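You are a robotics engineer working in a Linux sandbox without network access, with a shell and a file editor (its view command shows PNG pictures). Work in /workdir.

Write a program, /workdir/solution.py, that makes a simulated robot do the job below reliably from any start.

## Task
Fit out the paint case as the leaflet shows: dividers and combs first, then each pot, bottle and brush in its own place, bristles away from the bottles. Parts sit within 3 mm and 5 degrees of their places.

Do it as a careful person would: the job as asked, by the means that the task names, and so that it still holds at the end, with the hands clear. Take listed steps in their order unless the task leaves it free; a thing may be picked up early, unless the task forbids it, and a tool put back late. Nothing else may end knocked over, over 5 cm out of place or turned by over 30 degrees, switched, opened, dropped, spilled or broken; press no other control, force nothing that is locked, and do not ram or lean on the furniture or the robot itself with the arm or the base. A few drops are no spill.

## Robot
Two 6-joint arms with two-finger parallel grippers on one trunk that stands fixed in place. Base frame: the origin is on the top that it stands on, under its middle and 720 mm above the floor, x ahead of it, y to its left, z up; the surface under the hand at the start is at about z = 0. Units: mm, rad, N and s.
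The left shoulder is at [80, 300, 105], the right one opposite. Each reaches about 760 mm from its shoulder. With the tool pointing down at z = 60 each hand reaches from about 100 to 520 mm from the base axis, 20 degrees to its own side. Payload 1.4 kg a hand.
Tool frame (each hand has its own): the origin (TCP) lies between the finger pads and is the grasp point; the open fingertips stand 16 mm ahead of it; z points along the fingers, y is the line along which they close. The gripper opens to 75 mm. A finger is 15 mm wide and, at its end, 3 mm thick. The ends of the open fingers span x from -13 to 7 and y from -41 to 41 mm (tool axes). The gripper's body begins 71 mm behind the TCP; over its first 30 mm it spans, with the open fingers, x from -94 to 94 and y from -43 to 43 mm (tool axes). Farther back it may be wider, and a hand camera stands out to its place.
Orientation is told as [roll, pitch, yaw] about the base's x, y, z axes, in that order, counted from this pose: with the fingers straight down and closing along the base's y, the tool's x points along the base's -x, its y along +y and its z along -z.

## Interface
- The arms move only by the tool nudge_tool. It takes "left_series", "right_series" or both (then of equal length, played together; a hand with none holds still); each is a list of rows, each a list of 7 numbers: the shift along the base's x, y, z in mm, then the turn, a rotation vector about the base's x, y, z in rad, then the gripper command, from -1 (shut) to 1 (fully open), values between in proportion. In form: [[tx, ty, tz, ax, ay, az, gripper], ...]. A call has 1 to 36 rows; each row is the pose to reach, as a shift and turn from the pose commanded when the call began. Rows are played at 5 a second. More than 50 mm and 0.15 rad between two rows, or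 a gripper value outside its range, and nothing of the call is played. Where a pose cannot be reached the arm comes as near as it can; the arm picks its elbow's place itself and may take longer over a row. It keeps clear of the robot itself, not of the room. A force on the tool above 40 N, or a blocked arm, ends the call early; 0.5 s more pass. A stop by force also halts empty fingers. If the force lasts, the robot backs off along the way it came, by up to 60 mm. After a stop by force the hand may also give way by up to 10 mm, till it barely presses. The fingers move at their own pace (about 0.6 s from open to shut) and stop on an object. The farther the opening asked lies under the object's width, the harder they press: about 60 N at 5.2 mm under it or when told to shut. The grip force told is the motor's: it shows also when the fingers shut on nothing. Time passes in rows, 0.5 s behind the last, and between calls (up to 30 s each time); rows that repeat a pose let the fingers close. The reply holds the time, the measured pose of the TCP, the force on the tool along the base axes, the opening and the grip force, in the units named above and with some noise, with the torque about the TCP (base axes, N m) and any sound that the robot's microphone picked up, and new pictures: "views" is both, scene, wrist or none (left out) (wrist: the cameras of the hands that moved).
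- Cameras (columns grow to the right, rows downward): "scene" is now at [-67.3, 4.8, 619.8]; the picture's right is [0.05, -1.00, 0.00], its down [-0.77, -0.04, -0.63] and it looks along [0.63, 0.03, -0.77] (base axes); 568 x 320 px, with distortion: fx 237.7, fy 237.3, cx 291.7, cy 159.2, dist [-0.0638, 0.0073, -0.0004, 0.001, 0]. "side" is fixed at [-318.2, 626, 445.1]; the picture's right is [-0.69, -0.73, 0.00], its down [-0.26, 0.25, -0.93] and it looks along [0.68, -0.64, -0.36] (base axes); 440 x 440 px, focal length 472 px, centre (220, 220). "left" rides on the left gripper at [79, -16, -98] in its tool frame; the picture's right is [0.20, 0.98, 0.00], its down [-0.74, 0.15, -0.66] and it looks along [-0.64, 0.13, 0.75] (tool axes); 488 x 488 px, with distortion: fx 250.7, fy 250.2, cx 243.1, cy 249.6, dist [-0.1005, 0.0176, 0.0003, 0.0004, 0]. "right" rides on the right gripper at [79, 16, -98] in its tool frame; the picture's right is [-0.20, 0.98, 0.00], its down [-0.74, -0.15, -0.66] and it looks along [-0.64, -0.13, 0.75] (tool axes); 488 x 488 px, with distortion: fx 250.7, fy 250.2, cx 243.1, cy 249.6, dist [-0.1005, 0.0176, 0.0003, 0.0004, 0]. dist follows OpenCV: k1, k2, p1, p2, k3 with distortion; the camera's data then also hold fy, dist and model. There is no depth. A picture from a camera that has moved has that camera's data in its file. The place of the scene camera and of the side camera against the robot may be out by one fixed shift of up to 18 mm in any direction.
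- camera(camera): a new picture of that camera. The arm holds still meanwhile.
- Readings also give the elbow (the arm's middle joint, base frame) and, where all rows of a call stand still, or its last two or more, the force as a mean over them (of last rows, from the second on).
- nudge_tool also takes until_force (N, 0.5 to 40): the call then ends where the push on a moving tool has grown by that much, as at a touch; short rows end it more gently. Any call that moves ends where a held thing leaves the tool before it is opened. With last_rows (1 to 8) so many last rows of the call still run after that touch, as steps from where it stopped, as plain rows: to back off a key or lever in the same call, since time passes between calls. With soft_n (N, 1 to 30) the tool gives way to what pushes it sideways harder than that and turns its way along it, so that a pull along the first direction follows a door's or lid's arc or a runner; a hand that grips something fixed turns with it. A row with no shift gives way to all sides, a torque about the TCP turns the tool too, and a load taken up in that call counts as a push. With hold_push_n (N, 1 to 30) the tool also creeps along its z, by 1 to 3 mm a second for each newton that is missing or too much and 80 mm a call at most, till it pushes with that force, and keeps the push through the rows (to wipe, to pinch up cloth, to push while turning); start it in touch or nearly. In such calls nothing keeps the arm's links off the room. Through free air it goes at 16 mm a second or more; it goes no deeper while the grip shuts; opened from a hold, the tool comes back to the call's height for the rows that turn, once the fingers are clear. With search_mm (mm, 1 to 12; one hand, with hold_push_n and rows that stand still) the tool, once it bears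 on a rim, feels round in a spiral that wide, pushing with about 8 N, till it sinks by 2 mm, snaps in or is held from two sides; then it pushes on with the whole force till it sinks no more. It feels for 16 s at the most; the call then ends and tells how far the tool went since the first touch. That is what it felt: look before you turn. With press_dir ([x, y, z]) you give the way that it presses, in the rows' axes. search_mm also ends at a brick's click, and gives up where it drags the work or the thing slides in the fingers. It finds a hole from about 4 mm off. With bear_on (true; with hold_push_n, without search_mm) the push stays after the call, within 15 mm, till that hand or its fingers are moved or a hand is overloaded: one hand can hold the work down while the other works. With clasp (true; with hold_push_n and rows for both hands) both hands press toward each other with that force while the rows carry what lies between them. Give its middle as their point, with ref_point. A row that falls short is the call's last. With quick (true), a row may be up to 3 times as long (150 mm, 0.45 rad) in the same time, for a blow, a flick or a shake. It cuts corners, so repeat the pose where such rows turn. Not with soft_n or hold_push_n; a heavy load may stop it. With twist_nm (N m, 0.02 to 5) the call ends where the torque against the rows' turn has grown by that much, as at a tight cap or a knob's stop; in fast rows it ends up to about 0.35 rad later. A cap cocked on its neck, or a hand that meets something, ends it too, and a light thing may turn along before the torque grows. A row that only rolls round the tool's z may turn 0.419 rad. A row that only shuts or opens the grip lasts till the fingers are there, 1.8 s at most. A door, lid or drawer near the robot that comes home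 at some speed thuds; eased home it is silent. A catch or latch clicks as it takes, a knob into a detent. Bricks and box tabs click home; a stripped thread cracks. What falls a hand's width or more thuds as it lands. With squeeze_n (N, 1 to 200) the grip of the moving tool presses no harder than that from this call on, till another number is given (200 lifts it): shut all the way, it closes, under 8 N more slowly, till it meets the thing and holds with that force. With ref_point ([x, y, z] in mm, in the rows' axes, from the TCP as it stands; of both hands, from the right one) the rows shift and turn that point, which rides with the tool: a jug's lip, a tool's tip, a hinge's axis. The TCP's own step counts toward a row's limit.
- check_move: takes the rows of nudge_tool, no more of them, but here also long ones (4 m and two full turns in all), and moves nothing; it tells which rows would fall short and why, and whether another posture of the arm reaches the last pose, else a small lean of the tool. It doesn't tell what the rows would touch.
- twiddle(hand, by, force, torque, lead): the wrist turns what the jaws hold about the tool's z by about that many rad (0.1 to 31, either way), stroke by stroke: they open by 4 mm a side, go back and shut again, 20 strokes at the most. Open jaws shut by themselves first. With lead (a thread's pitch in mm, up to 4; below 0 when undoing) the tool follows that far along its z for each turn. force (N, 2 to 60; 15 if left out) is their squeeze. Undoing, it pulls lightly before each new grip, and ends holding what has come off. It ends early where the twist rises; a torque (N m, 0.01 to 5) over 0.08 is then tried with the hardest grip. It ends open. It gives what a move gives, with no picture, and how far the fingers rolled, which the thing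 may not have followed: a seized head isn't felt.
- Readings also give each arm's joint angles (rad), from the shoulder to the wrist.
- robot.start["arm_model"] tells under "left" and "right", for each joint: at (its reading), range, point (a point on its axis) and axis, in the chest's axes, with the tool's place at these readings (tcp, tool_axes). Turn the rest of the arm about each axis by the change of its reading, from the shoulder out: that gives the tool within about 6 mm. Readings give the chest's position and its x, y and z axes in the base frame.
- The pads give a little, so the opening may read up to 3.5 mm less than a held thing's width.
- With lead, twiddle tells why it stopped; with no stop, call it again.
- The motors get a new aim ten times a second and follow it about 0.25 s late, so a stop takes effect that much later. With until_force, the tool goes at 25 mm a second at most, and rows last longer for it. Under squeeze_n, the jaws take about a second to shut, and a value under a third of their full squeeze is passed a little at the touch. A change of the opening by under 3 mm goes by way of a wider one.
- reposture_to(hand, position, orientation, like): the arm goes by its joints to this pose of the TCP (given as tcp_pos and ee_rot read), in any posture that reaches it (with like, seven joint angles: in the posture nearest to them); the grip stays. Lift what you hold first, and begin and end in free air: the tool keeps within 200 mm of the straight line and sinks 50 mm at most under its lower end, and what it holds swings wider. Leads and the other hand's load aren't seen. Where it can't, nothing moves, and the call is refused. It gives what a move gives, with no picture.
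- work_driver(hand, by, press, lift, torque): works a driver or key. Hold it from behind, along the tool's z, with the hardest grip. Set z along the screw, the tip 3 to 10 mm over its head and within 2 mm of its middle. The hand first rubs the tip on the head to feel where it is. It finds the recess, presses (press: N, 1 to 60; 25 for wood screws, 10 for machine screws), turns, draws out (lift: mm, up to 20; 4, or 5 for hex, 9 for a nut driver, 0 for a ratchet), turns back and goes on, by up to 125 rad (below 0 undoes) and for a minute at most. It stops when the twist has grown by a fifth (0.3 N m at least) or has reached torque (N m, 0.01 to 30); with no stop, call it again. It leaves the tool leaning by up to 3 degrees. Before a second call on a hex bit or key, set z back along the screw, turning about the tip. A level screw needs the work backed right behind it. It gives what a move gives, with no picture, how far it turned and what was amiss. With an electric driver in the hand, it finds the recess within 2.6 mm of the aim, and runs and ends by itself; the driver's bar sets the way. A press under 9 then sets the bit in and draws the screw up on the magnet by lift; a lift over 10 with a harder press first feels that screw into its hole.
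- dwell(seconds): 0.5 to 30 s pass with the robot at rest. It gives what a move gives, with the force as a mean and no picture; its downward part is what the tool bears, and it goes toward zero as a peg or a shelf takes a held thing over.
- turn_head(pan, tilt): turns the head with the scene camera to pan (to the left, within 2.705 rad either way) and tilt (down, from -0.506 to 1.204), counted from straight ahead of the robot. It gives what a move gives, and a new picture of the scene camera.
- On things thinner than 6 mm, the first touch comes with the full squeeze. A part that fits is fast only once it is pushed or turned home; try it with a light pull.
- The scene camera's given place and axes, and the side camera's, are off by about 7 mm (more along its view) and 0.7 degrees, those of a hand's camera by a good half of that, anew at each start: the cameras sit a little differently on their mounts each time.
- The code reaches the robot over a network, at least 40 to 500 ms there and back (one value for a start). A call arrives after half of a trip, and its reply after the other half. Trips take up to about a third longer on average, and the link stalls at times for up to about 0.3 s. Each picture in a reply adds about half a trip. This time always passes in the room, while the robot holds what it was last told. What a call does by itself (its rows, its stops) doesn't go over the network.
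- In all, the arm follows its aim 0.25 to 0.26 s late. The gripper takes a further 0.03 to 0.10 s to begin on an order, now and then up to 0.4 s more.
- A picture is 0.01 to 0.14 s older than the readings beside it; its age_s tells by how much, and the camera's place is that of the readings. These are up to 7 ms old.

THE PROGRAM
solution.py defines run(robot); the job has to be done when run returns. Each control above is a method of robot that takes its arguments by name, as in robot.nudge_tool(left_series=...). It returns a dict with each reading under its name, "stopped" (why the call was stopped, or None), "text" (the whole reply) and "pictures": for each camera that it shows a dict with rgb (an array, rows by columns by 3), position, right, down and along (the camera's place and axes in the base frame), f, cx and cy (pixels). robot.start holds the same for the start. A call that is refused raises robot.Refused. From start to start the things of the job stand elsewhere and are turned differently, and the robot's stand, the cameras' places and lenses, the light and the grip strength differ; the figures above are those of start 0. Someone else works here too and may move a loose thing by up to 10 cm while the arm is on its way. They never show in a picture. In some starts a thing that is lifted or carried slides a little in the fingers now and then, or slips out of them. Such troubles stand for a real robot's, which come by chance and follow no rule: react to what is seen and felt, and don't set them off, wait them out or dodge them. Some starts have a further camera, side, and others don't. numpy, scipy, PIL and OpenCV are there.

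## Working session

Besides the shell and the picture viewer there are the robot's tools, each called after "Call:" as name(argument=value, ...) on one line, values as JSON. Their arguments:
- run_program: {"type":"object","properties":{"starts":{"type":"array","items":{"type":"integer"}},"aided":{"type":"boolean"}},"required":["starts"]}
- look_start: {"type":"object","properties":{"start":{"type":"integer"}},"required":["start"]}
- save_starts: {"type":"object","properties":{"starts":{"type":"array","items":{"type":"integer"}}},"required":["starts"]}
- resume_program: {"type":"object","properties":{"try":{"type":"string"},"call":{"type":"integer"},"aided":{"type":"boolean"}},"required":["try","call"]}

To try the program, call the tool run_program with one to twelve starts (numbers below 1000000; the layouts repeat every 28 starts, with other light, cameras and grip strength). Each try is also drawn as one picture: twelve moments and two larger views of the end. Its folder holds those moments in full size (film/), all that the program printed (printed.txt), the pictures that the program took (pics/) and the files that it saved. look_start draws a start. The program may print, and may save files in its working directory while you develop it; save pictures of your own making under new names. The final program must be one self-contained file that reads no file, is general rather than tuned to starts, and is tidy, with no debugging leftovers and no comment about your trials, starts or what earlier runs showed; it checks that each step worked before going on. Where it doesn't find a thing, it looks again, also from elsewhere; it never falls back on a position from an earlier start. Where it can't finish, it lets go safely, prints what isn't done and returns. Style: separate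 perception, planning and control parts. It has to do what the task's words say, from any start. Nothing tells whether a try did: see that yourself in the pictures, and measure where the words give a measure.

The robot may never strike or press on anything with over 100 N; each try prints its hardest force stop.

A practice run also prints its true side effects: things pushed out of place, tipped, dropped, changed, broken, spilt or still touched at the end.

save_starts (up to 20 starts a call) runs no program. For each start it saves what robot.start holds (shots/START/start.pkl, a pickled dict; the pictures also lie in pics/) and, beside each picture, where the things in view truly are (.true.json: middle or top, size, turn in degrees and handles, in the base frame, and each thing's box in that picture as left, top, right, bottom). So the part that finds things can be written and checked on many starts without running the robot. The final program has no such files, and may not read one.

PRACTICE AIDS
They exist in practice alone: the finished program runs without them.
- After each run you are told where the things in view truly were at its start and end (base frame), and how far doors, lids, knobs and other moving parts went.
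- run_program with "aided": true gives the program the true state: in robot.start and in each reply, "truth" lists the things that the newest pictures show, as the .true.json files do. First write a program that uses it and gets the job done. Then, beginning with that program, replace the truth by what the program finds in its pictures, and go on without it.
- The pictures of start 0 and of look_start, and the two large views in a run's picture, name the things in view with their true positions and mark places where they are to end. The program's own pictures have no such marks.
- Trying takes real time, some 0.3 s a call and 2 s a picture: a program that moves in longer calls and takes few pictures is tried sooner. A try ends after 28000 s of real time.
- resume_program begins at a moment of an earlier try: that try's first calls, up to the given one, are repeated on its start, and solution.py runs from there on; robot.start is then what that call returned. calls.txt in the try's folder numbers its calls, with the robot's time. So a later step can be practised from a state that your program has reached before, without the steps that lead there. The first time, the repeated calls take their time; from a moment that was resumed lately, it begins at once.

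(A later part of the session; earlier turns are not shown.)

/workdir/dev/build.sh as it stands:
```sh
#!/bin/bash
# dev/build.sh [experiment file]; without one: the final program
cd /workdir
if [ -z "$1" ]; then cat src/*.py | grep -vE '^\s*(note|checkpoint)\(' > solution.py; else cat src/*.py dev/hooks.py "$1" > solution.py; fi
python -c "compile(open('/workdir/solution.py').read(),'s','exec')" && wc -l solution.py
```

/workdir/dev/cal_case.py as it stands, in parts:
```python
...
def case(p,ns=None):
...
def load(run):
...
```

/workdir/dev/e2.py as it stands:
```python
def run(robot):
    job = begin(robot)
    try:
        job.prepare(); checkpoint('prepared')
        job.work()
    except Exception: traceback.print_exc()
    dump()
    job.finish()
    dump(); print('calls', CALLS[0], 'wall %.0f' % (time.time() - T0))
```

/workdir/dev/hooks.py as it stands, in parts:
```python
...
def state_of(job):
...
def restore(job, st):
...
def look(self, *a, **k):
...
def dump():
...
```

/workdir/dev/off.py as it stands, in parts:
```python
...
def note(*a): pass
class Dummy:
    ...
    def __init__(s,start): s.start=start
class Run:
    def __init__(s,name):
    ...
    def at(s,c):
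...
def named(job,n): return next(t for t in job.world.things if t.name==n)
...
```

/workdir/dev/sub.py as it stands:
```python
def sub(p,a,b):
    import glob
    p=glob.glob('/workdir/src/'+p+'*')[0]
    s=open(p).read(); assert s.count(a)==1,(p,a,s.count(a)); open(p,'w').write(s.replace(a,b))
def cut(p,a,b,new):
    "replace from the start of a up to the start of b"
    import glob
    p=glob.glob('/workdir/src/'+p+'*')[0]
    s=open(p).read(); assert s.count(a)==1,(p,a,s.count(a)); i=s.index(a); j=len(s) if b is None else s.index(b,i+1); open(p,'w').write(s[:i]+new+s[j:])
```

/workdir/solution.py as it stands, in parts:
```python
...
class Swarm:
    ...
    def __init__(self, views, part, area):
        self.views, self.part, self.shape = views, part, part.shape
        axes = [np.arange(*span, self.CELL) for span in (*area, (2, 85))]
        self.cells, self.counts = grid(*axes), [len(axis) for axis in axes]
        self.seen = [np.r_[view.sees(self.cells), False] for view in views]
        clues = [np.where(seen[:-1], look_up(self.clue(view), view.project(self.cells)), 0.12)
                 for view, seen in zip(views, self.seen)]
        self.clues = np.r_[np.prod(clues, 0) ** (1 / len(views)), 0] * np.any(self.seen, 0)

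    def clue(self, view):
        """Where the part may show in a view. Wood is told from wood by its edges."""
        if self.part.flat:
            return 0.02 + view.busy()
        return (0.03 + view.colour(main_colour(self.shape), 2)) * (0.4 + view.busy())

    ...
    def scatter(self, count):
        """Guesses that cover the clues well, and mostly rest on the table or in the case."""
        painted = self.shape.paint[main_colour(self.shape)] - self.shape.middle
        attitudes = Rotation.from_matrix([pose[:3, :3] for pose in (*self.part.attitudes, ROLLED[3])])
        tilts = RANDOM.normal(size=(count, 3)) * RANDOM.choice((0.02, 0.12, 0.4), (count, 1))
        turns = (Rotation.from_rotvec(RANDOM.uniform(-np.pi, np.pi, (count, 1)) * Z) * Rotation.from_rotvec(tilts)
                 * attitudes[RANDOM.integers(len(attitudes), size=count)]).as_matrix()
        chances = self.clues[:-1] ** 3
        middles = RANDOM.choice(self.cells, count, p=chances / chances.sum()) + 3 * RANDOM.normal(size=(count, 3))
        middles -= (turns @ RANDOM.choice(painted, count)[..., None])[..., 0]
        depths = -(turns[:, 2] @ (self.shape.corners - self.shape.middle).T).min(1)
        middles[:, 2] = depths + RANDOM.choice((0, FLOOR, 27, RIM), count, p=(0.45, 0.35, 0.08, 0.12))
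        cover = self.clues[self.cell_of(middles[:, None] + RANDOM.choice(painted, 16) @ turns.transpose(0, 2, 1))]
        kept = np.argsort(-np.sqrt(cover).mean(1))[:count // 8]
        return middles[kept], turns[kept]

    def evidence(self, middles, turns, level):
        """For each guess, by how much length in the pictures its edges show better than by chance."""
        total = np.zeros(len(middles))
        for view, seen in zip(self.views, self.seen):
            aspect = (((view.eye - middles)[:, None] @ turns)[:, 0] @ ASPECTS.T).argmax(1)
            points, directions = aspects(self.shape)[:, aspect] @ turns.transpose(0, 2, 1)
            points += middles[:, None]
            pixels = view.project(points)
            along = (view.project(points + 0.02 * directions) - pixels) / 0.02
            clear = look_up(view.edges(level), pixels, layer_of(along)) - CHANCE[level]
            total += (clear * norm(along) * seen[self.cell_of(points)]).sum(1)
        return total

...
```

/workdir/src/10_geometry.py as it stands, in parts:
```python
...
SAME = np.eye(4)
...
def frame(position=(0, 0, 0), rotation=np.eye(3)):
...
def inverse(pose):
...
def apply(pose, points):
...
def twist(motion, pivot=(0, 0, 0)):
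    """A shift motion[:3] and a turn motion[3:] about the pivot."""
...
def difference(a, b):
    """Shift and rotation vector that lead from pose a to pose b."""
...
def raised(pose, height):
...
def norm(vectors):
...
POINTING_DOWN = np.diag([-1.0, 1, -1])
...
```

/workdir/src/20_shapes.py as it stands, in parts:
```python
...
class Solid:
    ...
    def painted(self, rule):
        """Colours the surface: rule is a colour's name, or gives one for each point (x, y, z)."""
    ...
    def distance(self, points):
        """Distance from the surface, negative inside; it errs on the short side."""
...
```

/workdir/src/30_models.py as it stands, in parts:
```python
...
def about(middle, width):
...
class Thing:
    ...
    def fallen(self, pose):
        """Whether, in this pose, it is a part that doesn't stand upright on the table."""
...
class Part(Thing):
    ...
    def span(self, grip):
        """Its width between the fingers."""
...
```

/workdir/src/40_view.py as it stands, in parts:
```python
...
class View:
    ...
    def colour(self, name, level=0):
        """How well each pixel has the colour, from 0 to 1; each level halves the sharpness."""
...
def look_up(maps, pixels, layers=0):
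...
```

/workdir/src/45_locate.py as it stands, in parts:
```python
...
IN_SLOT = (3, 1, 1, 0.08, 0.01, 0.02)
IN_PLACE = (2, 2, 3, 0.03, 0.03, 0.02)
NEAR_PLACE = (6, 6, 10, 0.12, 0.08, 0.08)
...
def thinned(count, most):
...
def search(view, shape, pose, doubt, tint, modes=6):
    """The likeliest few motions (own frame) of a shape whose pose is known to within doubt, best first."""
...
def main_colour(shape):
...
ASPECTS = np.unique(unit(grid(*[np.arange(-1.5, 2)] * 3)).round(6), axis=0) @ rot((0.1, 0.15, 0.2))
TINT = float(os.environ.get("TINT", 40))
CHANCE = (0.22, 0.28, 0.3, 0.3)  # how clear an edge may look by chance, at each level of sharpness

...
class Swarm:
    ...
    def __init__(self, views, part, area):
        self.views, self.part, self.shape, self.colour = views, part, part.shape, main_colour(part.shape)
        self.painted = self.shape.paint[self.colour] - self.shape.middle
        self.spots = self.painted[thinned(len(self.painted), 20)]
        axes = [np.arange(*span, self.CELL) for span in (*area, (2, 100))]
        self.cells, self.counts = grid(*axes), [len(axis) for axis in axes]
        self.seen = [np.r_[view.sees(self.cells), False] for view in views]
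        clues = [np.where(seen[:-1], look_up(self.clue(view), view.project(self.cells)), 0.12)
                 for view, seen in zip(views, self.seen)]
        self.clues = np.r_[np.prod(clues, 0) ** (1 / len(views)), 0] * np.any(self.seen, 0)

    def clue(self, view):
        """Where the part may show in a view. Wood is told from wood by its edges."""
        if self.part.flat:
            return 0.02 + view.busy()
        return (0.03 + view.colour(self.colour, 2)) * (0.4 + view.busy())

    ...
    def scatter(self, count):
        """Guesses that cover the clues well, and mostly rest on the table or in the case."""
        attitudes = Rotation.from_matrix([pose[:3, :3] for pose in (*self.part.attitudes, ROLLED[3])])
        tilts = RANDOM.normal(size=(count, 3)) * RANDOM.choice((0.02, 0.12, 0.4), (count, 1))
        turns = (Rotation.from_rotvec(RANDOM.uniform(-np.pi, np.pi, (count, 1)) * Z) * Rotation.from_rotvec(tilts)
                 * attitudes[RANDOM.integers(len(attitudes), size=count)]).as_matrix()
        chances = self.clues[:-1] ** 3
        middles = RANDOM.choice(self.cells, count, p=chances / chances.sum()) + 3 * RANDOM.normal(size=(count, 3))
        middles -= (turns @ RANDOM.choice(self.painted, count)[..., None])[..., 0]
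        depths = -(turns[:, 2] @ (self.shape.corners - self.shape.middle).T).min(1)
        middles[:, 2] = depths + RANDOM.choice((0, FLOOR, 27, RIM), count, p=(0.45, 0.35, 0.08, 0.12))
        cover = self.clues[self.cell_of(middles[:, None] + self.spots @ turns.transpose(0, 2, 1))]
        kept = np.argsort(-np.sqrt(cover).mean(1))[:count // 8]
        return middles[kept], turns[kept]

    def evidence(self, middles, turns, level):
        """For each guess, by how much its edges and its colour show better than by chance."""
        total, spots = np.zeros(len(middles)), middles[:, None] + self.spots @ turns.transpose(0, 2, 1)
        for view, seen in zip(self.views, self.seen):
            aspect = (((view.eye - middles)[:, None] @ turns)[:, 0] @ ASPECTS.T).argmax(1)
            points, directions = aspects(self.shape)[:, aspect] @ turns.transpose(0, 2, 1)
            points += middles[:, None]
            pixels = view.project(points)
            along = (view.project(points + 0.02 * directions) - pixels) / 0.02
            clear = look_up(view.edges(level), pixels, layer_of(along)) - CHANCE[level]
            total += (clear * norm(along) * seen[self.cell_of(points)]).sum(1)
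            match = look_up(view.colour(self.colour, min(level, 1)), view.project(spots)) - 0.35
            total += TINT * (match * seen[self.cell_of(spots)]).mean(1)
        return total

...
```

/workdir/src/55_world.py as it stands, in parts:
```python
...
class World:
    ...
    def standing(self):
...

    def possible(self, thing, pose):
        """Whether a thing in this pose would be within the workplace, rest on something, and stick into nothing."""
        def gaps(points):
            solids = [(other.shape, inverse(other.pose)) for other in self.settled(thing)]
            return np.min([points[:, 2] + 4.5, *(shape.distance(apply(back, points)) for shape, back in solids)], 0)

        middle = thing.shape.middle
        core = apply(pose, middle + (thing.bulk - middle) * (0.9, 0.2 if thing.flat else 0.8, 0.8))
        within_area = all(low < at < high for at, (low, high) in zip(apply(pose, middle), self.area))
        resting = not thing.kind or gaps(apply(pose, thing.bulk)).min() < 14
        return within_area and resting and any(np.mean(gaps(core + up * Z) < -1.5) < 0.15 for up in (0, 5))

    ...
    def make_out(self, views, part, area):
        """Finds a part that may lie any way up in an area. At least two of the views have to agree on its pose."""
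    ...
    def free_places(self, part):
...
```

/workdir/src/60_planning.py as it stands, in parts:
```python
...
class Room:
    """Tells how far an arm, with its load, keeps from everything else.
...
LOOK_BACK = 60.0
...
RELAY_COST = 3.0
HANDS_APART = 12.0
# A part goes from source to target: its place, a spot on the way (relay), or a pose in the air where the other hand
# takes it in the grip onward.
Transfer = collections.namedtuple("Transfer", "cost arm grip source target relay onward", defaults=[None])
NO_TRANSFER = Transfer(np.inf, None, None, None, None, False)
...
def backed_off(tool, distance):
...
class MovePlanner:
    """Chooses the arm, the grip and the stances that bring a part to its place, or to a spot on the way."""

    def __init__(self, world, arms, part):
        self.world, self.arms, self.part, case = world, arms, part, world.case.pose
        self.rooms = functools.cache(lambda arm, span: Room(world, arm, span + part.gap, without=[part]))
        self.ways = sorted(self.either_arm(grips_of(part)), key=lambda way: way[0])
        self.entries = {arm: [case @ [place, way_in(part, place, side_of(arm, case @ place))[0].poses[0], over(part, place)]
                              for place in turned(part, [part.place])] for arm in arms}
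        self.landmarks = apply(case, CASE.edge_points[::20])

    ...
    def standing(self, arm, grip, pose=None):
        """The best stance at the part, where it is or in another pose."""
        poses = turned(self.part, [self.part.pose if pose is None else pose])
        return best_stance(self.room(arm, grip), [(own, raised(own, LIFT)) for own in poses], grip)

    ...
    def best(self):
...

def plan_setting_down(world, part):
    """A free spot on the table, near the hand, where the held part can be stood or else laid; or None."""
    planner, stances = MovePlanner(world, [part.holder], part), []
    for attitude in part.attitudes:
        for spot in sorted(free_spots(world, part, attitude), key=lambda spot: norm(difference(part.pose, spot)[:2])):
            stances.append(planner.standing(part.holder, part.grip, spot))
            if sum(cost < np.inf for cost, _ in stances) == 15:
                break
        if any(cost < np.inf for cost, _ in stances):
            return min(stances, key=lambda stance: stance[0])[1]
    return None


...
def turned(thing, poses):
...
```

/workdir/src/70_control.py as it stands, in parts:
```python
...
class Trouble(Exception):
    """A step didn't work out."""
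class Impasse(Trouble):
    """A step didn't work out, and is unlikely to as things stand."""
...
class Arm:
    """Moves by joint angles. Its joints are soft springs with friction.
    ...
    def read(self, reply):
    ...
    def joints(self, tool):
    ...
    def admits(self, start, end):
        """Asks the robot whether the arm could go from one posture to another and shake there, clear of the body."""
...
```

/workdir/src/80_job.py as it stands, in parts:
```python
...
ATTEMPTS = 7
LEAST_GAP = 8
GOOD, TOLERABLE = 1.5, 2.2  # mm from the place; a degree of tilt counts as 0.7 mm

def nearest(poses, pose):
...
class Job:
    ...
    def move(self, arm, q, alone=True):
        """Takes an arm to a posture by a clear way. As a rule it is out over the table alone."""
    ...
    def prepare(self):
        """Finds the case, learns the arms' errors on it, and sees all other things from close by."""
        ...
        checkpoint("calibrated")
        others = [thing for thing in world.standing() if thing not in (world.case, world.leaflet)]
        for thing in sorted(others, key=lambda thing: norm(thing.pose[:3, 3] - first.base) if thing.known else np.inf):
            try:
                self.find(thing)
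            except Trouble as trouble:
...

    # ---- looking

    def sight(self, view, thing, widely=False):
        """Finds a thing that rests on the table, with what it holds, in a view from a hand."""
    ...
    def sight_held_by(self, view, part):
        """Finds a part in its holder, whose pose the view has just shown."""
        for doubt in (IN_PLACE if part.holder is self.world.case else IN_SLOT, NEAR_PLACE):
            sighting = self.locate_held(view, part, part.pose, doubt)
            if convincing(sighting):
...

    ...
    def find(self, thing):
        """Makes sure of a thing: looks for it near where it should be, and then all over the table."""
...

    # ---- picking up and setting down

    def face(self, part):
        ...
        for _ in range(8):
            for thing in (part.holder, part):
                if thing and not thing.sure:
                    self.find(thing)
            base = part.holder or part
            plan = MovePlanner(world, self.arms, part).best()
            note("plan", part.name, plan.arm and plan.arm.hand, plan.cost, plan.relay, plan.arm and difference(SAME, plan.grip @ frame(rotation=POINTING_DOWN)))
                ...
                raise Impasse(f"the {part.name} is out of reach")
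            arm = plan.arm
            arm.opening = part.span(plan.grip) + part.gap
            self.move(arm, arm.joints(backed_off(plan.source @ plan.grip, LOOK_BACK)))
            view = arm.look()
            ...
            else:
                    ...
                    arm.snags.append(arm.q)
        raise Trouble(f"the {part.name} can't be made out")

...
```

```bash
cd /workdir; cat > /tmp/ed.py <<'EOF'
exec(open('/workdir/dev/sub.py').read())
sub('45','TINT = float(os.environ.get("TINT", 40))\n','')
sub('45','''        """For each guess, by how much its edges and its colour show better than by chance."""
        total, spots = np.zeros(len(middles)), middles[:, None] + self.spots @ turns.transpose(0, 2, 1)
''','''        """For each guess, by how much length in the pictures its edges show better than by chance."""
        total = np.zeros(len(middles))
''')
cut('45','            match = look_up(view.colour(self.colour, min','        return total','')
sub('45','''        self.views, self.part, self.shape, self.colour = views, part, part.shape, main_colour(part.shape)
        self.painted = self.shape.paint[self.colour] - self.shape.middle
        self.spots = self.painted[thinned(len(self.painted), 20)]
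''','''        self.views, self.part, self.shape = views, part, part.shape
''')
sub('45','view.colour(self.colour, 2)','view.colour(main_colour(self.shape), 2)')
sub('45','''        attitudes = Rotation''','''        painted = self.shape.paint[main_colour(self.shape)] - self.shape.middle
        attitudes = Rotation''')
sub('45','RANDOM.choice(self.painted, count)','RANDOM.choice(painted, count)')
sub('45','self.spots @ turns','RANDOM.choice(painted, 16) @ turns')
EOF
python /tmp/ed.py; for s in 17 18; do grep -E "DROPPED|made out|TROUBLE|plan " runs/036_start$s/log.txt | cut -c1-150; done; python - <<'EOF'
exec(open('dev/off.py').read())
for s in (17,18):
    r=Run('036_start%d'%s); print([c for c in r.shots if c>110]); c=r.shots[-1]; print([x for x in r.R[c]['truth'] if 'long' in x['name'] or 'comb' in x['name']])
EOF
```

```text
97 plan long divider left 0.90 False [-67.5    0.    28.     0.    -0.15   0.  ]
112 DROPPED long divider row 3 of 10 [265.12 191.02 148.26]
112 TROUBLE long divider injected slip
126 made out long divider True [222.76 138.59  13.17] [ 0.85 -0.06 -0.53]
126 plan long divider None inf False None
126 plan long divider None inf False None
126 TROUBLE long divider the long divider is out of reach
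141 made out long divider True [224.05 137.44  12.44] [ 0.85 -0.07 -0.51]
141 plan long divider None inf False None
141 TROUBLE long divider the long divider is out of reach
111 plan long divider left 0.82 False [-67.5    0.    28.     0.24  -0.     3.13]
126 DROPPED long divider row 9 of 12 [414.16 125.3  109.3 ]
126 TROUBLE long divider injected slip
139 plan long divider None inf False None
139 plan long divider None inf False None
139 TROUBLE long divider the long divider is out of reach
146 plan long divider None inf False None
146 TROUBLE long divider the long divider is out of reach
[120, 123, 126, 133, 137, 141]
[{'name': 'long divider', 'centre': [220.0, 136.0, 10.0], 'size': [278.0, 5.0, 30.0], 'yaw': -93.0, 'tilt': 125, 'foot_top_z': [-1.0, 21.0]}, {'name': 'brush comb', 'centre': [254.0, 215.0, 6.0], 'size': [12.0, 96.0, 30.0], 'yaw': -4.0, 'tilt': 90, 'foot_top_z': [0.0, 12.0]}, {'name': 'brush comb', 'centre': [246.0, 5.0, 6.0], 'size': [12.0, 96.0, 30.0], 'yaw': -5.0, 'tilt': 90, 'foot_top_z': [0.0, 12.0]}]
[111, 118, 136, 139, 146]
[{'name': 'long divider', 'centre': [398.0, 189.0, 31.0], 'size': [278.0, 5.0, 30.0], 'yaw': -95.0, 'tilt': 90, 'foot_top_z': [12.0, 50.0]}, {'name': 'brush comb', 'centre': [249.0, 280.0, 15.0], 'size': [12.0, 96.0, 30.0], 'yaw': 178.0, 'tilt': 0, 'foot_top_z': [0.0, 30.0]}, {'name': 'brush comb', 'centre': [124.0, 183.0, 15.0], 'size': [12.0, 96.0, 30.0], 'yaw': 122.0, 'tilt': 0, 'foot_top_z': [0.0, 30.0]}]
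```

```bash
cd /workdir; awk '$1>=126 && $1<=146' runs/036_start18/log.txt | cut -c1-150 | head -20; python dev/multi.py 0.8 4 036_start17:120p 036_start17:137p 036_start18:136p 036_start18:139
```

```text
126 DROPPED long divider row 9 of 12 [414.16 125.3  109.3 ]
126 TROUBLE long divider injected slip
136   locate ['case'] e0.73 c0.67 s1.51 sh0.86 [ 0.59  0.41 -0.05 -0.   -0.05  0.25] 1.1s
136   locate ['long divider'] e0.35 c0.75 s0.76 sh0.74 [ -3.75   3.86 -10.61  -0.48   3.24   1.49] 0.3s
136   locate ['long divider'] e0.33 c0.75 s0.93 sh0.76 [  0.69   3.61 -11.17  -0.64   1.92   2.84] 0.4s
139   locate ['case'] e0.70 c0.72 s1.42 sh0.79 [ 0.01 -1.66  0.65 -0.09 -0.08 -0.23] 1.2s
139   locate ['long divider'] e0.43 c0.45 s0.74 sh0.81 [ 0.55  0.33 -1.31 -0.5   0.15  0.13] 0.3s
139   locate ['long divider'] e0.73 c0.87 s1.38 sh0.73 [-1.17 12.49 -8.75 30.75  4.15  1.57] 0.4s
139 plan long divider None inf False None
139 plan long divider None inf False None
139 TROUBLE long divider the long divider is out of reach
146   locate ['case'] e0.66 c0.74 s1.46 sh0.79 [-1.    1.61 -0.33 -0.05 -0.06  0.05] 1.0s
146   locate ['case'] e0.24 c0.47 s0.63 sh0.81 [-0.08 -0.63  0.29 -0.12  0.13 -0.33] 1.0s
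146   locate ['case'] e0.66 c0.74 s1.35 sh0.79 [-26.93   3.7   -0.34  -0.05  -0.05  -2.93] 0.9s
146   locate ['case'] e0.33 c0.60 s0.90 sh0.91 [-14.04   1.23   2.22  -0.2    0.11  -2.57] 0.8s
146   locate ['case'] e0.23 c0.61 s0.77 sh0.79 [-6.05 -6.32  0.74 -0.01 -0.3  11.58] 0.9s
146 plan long divider None inf False None
146 TROUBLE long divider the long divider is out of reach
```

View /workdir/v/a.png

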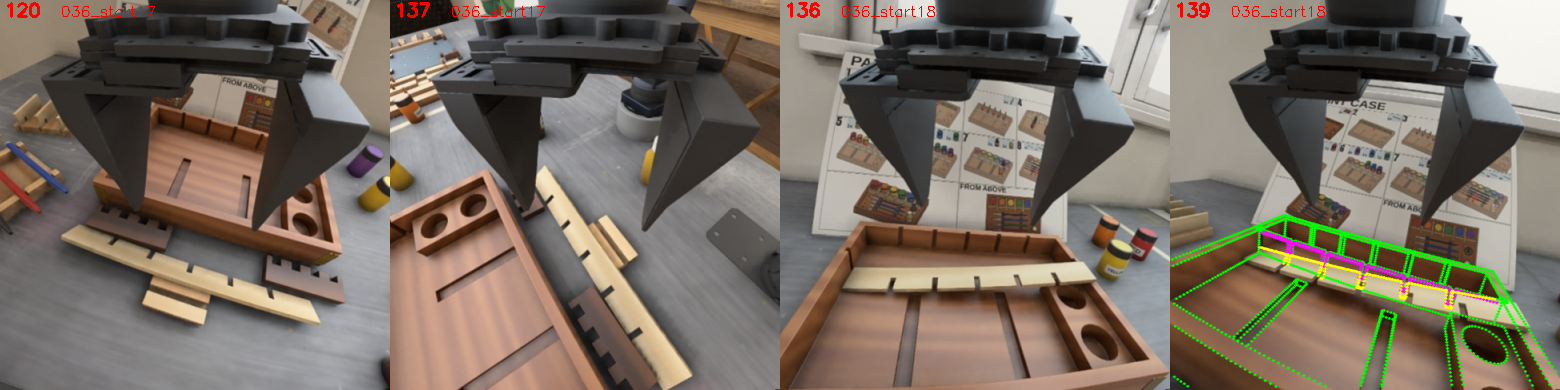

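```bash
cd /workdir; cat > /tmp/ed.py <<'EOF'
exec(open('/workdir/dev/sub.py').read())
cut('60','    def __init__(self, world, arms, part):','        self.ways = sorted','''    def __init__(self, world, arms, part, pose=None, gap=None):
        """The part may be taken to have another pose, and the fingers to open by another gap, than is usual."""
        self.world, self.arms, self.part, case = world, arms, part, world.case.pose
        self.pose, self.gap = part.pose if pose is None else pose, gap or part.gap
        self.rooms = functools.cache(lambda arm, span: Room(world, arm, span + self.gap, without=[part]))
''')
sub('60','poses = turned(self.part, [self.part.pose if pose is None else pose])','poses = turned(self.part, [self.pose if pose is None else pose])')
sub('60','''def plan_setting_down(''','''def unrolled(part):
    """The pose of a flat part that leans, if it rested squarely on its face or its edge, as low as it is."""
    pose, quarter = part.pose, np.pi / 2
    roll = np.arctan2(pose[2, 1], pose[2, 2])
    square = pose @ twist(np.r_[0, 0, 0, (np.round(roll / quarter) * quarter - roll) * X], part.shape.middle)
    return raised(square, apply(pose, part.bulk)[:, 2].min() - apply(square, part.bulk)[:, 2].min())


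def plan_transfer(world, arms, part):
    """The best transfer of a part, and the opening for it.

    Where there is none, the fingers open less, or they pinch a leaning part as if it didn't lean.
    """
    options = [(part.pose, part.gap), (part.pose, LEAST_GAP)]
    if part.flat and part.tumbled:
        options += [(unrolled(part), gap) for gap in (24, part.gap, LEAST_GAP)]
    for pose, gap in options:
        transfer = MovePlanner(world, arms, part, pose, gap).best()
        if transfer.arm:
            return transfer, part.span(transfer.grip) + gap
    return NO_TRANSFER, None


def plan_setting_down(''')
sub('60','HANDS_APART = 12.0\n','HANDS_APART = 12.0\nLEAST_GAP = 8.0\n')
sub('80','LEAST_GAP = 8\n','')
cut('80','            base = part.holder or part','        raise Trouble(f"the {part.name} can\'t be made out")','''            base, before = part.holder or part, part.pose
            plan, opening = plan_transfer(world, self.arms, part)
            note("plan", part.name, plan.arm and plan.arm.hand, plan.cost, plan.relay, opening, plan.arm and difference(SAME, plan.grip @ frame(rotation=POINTING_DOWN)))
            if plan.arm is None:
                base.sure = part.sure = False
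                raise Impasse(f"the {part.name} is out of reach")
            arm, arm.opening = plan.arm, opening
            self.move(arm, arm.joints(backed_off(plan.source @ plan.grip, LOOK_BACK)))
            view = arm.look()
            if not self.sight(view, base) and not base.tumbled:
                base.sure = False
            elif part.holder and not self.sight_held_by(view, part):
                part.sure = False
            else:
                source = nearest(turned(part, [part.pose]), before) @ inverse(before) @ plan.source
                if norm(difference(source, plan.source) * (1, 1, 1, 50, 50, 50)) < 14:
                    if arm.admits(arm.q, arm.joints(source @ plan.grip)):
                        return plan._replace(source=source)
                    note("not admitted", arm.q)
                    arm.snags.append(arm.q)
''')
sub('80','''            arm, arm.opening = plan.arm, opening
''','''            arm = plan.arm
            arm.opening = opening
''')
sub('80','''        for doubt in (IN_PLACE if part.holder is self.world.case else IN_SLOT, NEAR_PLACE):
''','''        for doubt in (IN_PLACE if part.holder is self.world.case else IN_SLOT, NEAR_PLACE)[:2 - part.tumbled]:
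''')
sub('80','''            for thing in (part.holder, part):
                if thing and not thing.sure:
                    self.find(thing)
''','''            for thing in (part.holder, part):
                if thing and not thing.sure:
                    self.find(thing)
                    self.check_on(world.touched_by(thing) if thing.tumbled else [])
''')
cut('80','        others = [thing for thing in world.standing() if thing not in (world.case','    # ---- looking','''        others = [thing for thing in world.standing() if thing not in (world.case, world.leaflet)]
        self.check_on(sorted(others, key=lambda thing: norm(thing.pose[:3, 3] - first.base) if thing.known else np.inf))

''')
sub('80','''    # ---- picking up and setting down
''','''    def check_on(self, things):
        """Makes sure of things that aren't needed yet."""
        for thing in things:
            try:
                self.find(thing)
            except Trouble as trouble:
                print(f"For now, {trouble}.")

    # ---- picking up and setting down
''')
sub('55','''    def possible(self''','''    def touched_by(self, fallen):
        """The other loose parts that a fallen one may have struck."""
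        bulk = apply(fallen.pose, fallen.bulk)
        return [part for part in self.parts if part is not fallen and part.known and not part.holder
                and part.shape.distance(apply(inverse(part.pose), bulk)).min() < 20]

    def possible(self''')
EOF
python /tmp/ed.py; cat > dev/lodged2.py <<'EOF'
exec(open('dev/off.py').read())
Arm.admits=lambda *a: True
CASES=[('034_start14','short divider 2',(595,598)),('036_start17','long divider',(120,123,126)),('036_start18','long divider',(136,139,146)),('034_start15','long divider',(132,144))]
for name,n,cs in CASES[int(sys.argv[1])::2]:
    c=cs[0]; f='/tmp/lodged_%s_%d.pkl'%(name,c)
    if not os.path.exists(f):
        r=Run(name); views=[]
        job,arm,view=r.at(c); centre=named(job,n).pose[:2,3].copy()
        for k in cs:
            job,arm,view=r.at(k); w=job.world; p=named(job,n); views.append(view)
        p.tumbled=True; p.sure=False; w.case.sure=True
        print(w.make_out(views,p,[about(x,400) for x in centre])); p.sure=True
        pickle.dump(state_of(job),open(f,'wb'))
    job=Job(Dummy(pickle.load(open('/workdir/shots/0/start.pkl','rb')))); JOB[0]=job; restore(job,f); p=named(job,n); w=job.world
    for a in job.arms: a.snags=[]
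    p.place=w.free_places(p)[0]
    t=time.time(); plan,o=plan_transfer(w,job.arms,p)
    print(name,n,apply(p.pose,p.shape.middle),p.pose[:3,2],[x.name for x in w.touched_by(p)],'->',plan.arm and plan.arm.hand,'%.1f'%plan.cost,plan.relay,plan.onward is not None,o,plan.arm and (plan.grip[:3,3],plan.source[:3,2],plan.target[:3,3],plan.target[2,:3]),'%.0fs'%(time.time()-t),flush=True)
EOF
export OMP_NUM_THREADS=1 OPENBLAS_NUM_THREADS=1; (python dev/lodged2.py 0 > /tmp/a.txt 2>&1 &  python dev/lodged2.py 1 > /tmp/b.txt 2>&1; wait); cat /tmp/a.txt /tmp/b.txt; grep -E "step|over|home|TROUBLE|plan long|inspected" runs/036_start14/log.txt | awk '$1<215' | cut -c1-140
```

```text
034_start14 short divider 2 [450.71 335.45  24.26] [-0.61 -0.66  0.44] [] -> left 6.1 True True 54.0 (array([-38.07,  14.31,  15.  ]), array([-0.81, -0.58,  0.  ]), array([358.12,  60.83, 184.65]), array([-0.21,  0.87,  0.45])) 3s
True
036_start18 long divider [398.54 190.31  33.51] [-0.99  0.07 -0.07] [] -> left 2.3 True True 44.0 (array([-67.5, -13.7,  15. ]), array([-0.99,  0.07, -0.07]), array([448.02,  54.59, 162.12]), array([-0.37, -0.43,  0.82])) 2s
True
036_start17 long divider [223.12 136.92  11.69] [ 0.83 -0.02 -0.56] ['comb 1', 'comb 2'] -> left 2.9 True True 54.0 (array([69.82, 14.57, 15.  ]), array([ 1.  , -0.05,  0.  ]), array([260.04,  30.98, 217.97]), array([0.11, 0.23, 0.97])) 6s
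034_start15 long divider [256.48 182.48  14.54] [-0.41  0.02  0.91] ['comb 1', 'comb 2'] -> left 2.8 True False 19 (array([-4.58,  0.  , 33.81]), array([-0.41,  0.02,  0.91]), array([151.13,  49.17,   0.  ]), array([0., 0., 1.])) 4s
108 plan long divider right 0.83 False [-67.5    0.    28.     0.    -0.15   0.  ]
120   over [-1.22 -0.85  1.09]
123   step 0 [1.82 2.79 0.73] slack 3.50 [ 0.82 -0.42  0.1 ]
126   step 1 [2.19 4.96 9.08] slack 6 [ 1.31 -0.77  0.06]
129   step 1 [2.62 4.92 8.11] slack 6 [ 1.42 -0.6  -0.03]
132   step 1 [-2.05  5.06 11.92] slack 6 [ 2.63 -0.41  0.61]
135   step 1 [4.56 4.88 9.31] slack 6 [ 1.38 -0.7  -0.3 ]
138   step 1 [-1.8   4.86 11.67] slack 6 [ 2.49 -0.46  0.86]
141   step 1 [6.82 4.91 8.54] slack 6 [ 1.13 -0.9  -0.9 ]
141 TROUBLE long divider the long divider doesn't go in
151   over [ 0.49  1.03 -0.71]
154   step 0 [0.11 2.43 1.22] slack 3.50 [ 0.61 -0.11  0.16]
157   step 1 [0.54 4.8  8.13] slack 6 [ 1.19 -0.41  0.04]
160   step 1 [-0.51  4.47 13.11] slack 6 [ 2.61 -0.43  0.32]
163   step 1 [-1.09  5.13  7.93] slack 6 [ 1.4  -0.35  0.53]
166   step 1 [ 2.    4.67 12.06] slack 6 [ 2.51 -0.25 -0.18]
169   step 1 [-2.63  4.94  8.05] slack 6 [ 1.1  -0.6   0.97]
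172   step 1 [ 4.29  5.37 13.2 ] slack 6 [ 2.99 -0.42 -0.46]
172 TROUBLE long divider the long divider doesn't go in
```

```bash
cd /workdir; python - <<'EOF'
import glob,re
for f in sorted(glob.glob('runs/03[146]_*/log.txt')):
    on=False; out=[]
    for l in open(f):
        if 'plan long' in l: out.append('\n    '+l.split()[4][0].upper()+l.split('[')[-1].split()[0] if 'None' not in l else '')
        if 'lined up long' in l: on=True; out.append('|')
        if on and ' step ' in l:
            m=re.search(r'step (\d) \[(.*?)\]',l); out.append('%s(%s)'%(m[1],' '.join('%.0f'%float(x) for x in m[2].split())))
        if on and ' home ' in l: out.append('home %s'%l.split()[2])
        if 'TROUBLE long' in l: out.append('T'); on=False
        if 'done long' in l: break
    print(f[5:-8],''.join(x+' ' for x in out).replace('\n    ',' ; '))
EOF
```

```text
031_start28  ; R67.5 | 0(1 -1 5) 0(-1 3 0) 1(-1 2 2) 2(-1 1 2) home 0.92 
031_start29  ; L-67.5 | 0(0 1 2) 1(1 -1 1) 2(1 -0 1) home 0.58 
031_start30  ; L-67.5 | 0(-1 -0 2) 1(0 -1 0) 2(-0 -0 0) home 1.09 
031_start31  ; R22.5 | 0(1 2 4) 0(1 3 1) 1(2 7 11) 1(2 5 11) 1(-0 6 10) 1(4 5 10) 1(-2 5 9) 1(6 6 12) T | 0(-1 0 1) 1(-1 1 3) 2(-1 0 0) home 0.75 
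031_start32  ; L-67.5 | 0(0 -1 1) 1(-1 -2 -0) 2(-1 -1 1) home 0.40 
031_start33  ; L-67.5 | 0(-0 0 -1) 1(1 2 8) 1(0 -4 0) 2(0 -7 1) home 7.98 T | 0(2 1 2) 1(2 0 1) 2(1 0 1) home 1.27 
031_start34  ; L67.5 | 0(2 -2 3) 1(0 -1 2) 2(-0 -1 3) home 1.34 
031_start35  ; L-67.5 | 0(1 -0 1) 1(-0 -1 1) 2(-0 -0 0) home 0.17 
031_start36  ; L-67.5 | 0(-0 -1 1) 1(0 -1 2) 2(0 -1 2) home -0.12 
031_start37  ; L-67.5 | 0(1 -0 1) 1(0 2 3) 2(-1 1 1) home 0.49 
031_start38  ; L-67.5 | 0(-0 0 1) 1(1 -1 3) 2(1 -0 2) home 0.55 
031_start39  ; R-67.5 T  ; R22.5  ; R22.5 T  ; R-22.5 T  ; R-22.5  ; R-22.5 T 
034_start12  ; L67.5 T T T T  ; R22.5 T  ; R22.5 T  ; R-22.5 | 0(-0 0 1) 1(1 -0 4) 2(0 -2 1) home 0.73 
034_start13  ; L-67.5 T  T  T 
034_start14  ; R67.5 T  ; L-22.5 T  ; L-22.5 | 0(0 -1 1) 1(1 -0 2) 2(0 1 0) home 0.40 
034_start15  ; L-67.5 T  ; L-22.5  T  ; L-22.5  T 
036_start12  ; L-67.5 | 0(-0 1 2) 1(1 -1 2) 2(-1 -1 2) home 0.09 
036_start13  ; L-67.5 | 0(-0 -1 -0) 1(1 -2 1) 2(-1 -1 1) home 0.29 
036_start14  ; R-67.5 | 0(2 3 1) 1(2 5 9) 1(3 5 8) 1(-2 5 12) 1(5 5 9) 1(-2 5 12) 1(7 5 9) T | 0(0 2 1) 1(1 5 8) 1(-1 4 13) 1(-1 5 8) 1(2 5 12) 1(-3 5 8) 1(4 5 13) T  ; R22.5 | 0(-0 0 0) 1(2 -0 3) 2(1 -1 1) home 0.67 
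036_start15  ; L67.5 T  ; L-22.5 | 0(1 0 2) 1(2 1 10) 1(2 2 3) 2(3 3 2) home 16.68 T  ; L-22.5 | 0(1 -0 1) 1(1 -2 1) 2(0 -0 -0) home -0.26 
036_start16  ; L-67.5 | 0(1 -1 2) 1(1 1 2) 2(1 1 9) T | 0(1 -0 2) 1(2 -2 5) 2(1 -1 2) home 4.08 
036_start17  ; L-67.5 T   T  T 
036_start18  ; L-67.5 T   T  T 
036_start19  ; L-67.5 | 0(1 1 1) 1(1 -3 7) 1(-0 1 1) 2(-1 1 -1) home 0.78 
```

```bash
cd /workdir; dev/build.sh dev/e2.py
```

```text
2732 solution.py
```

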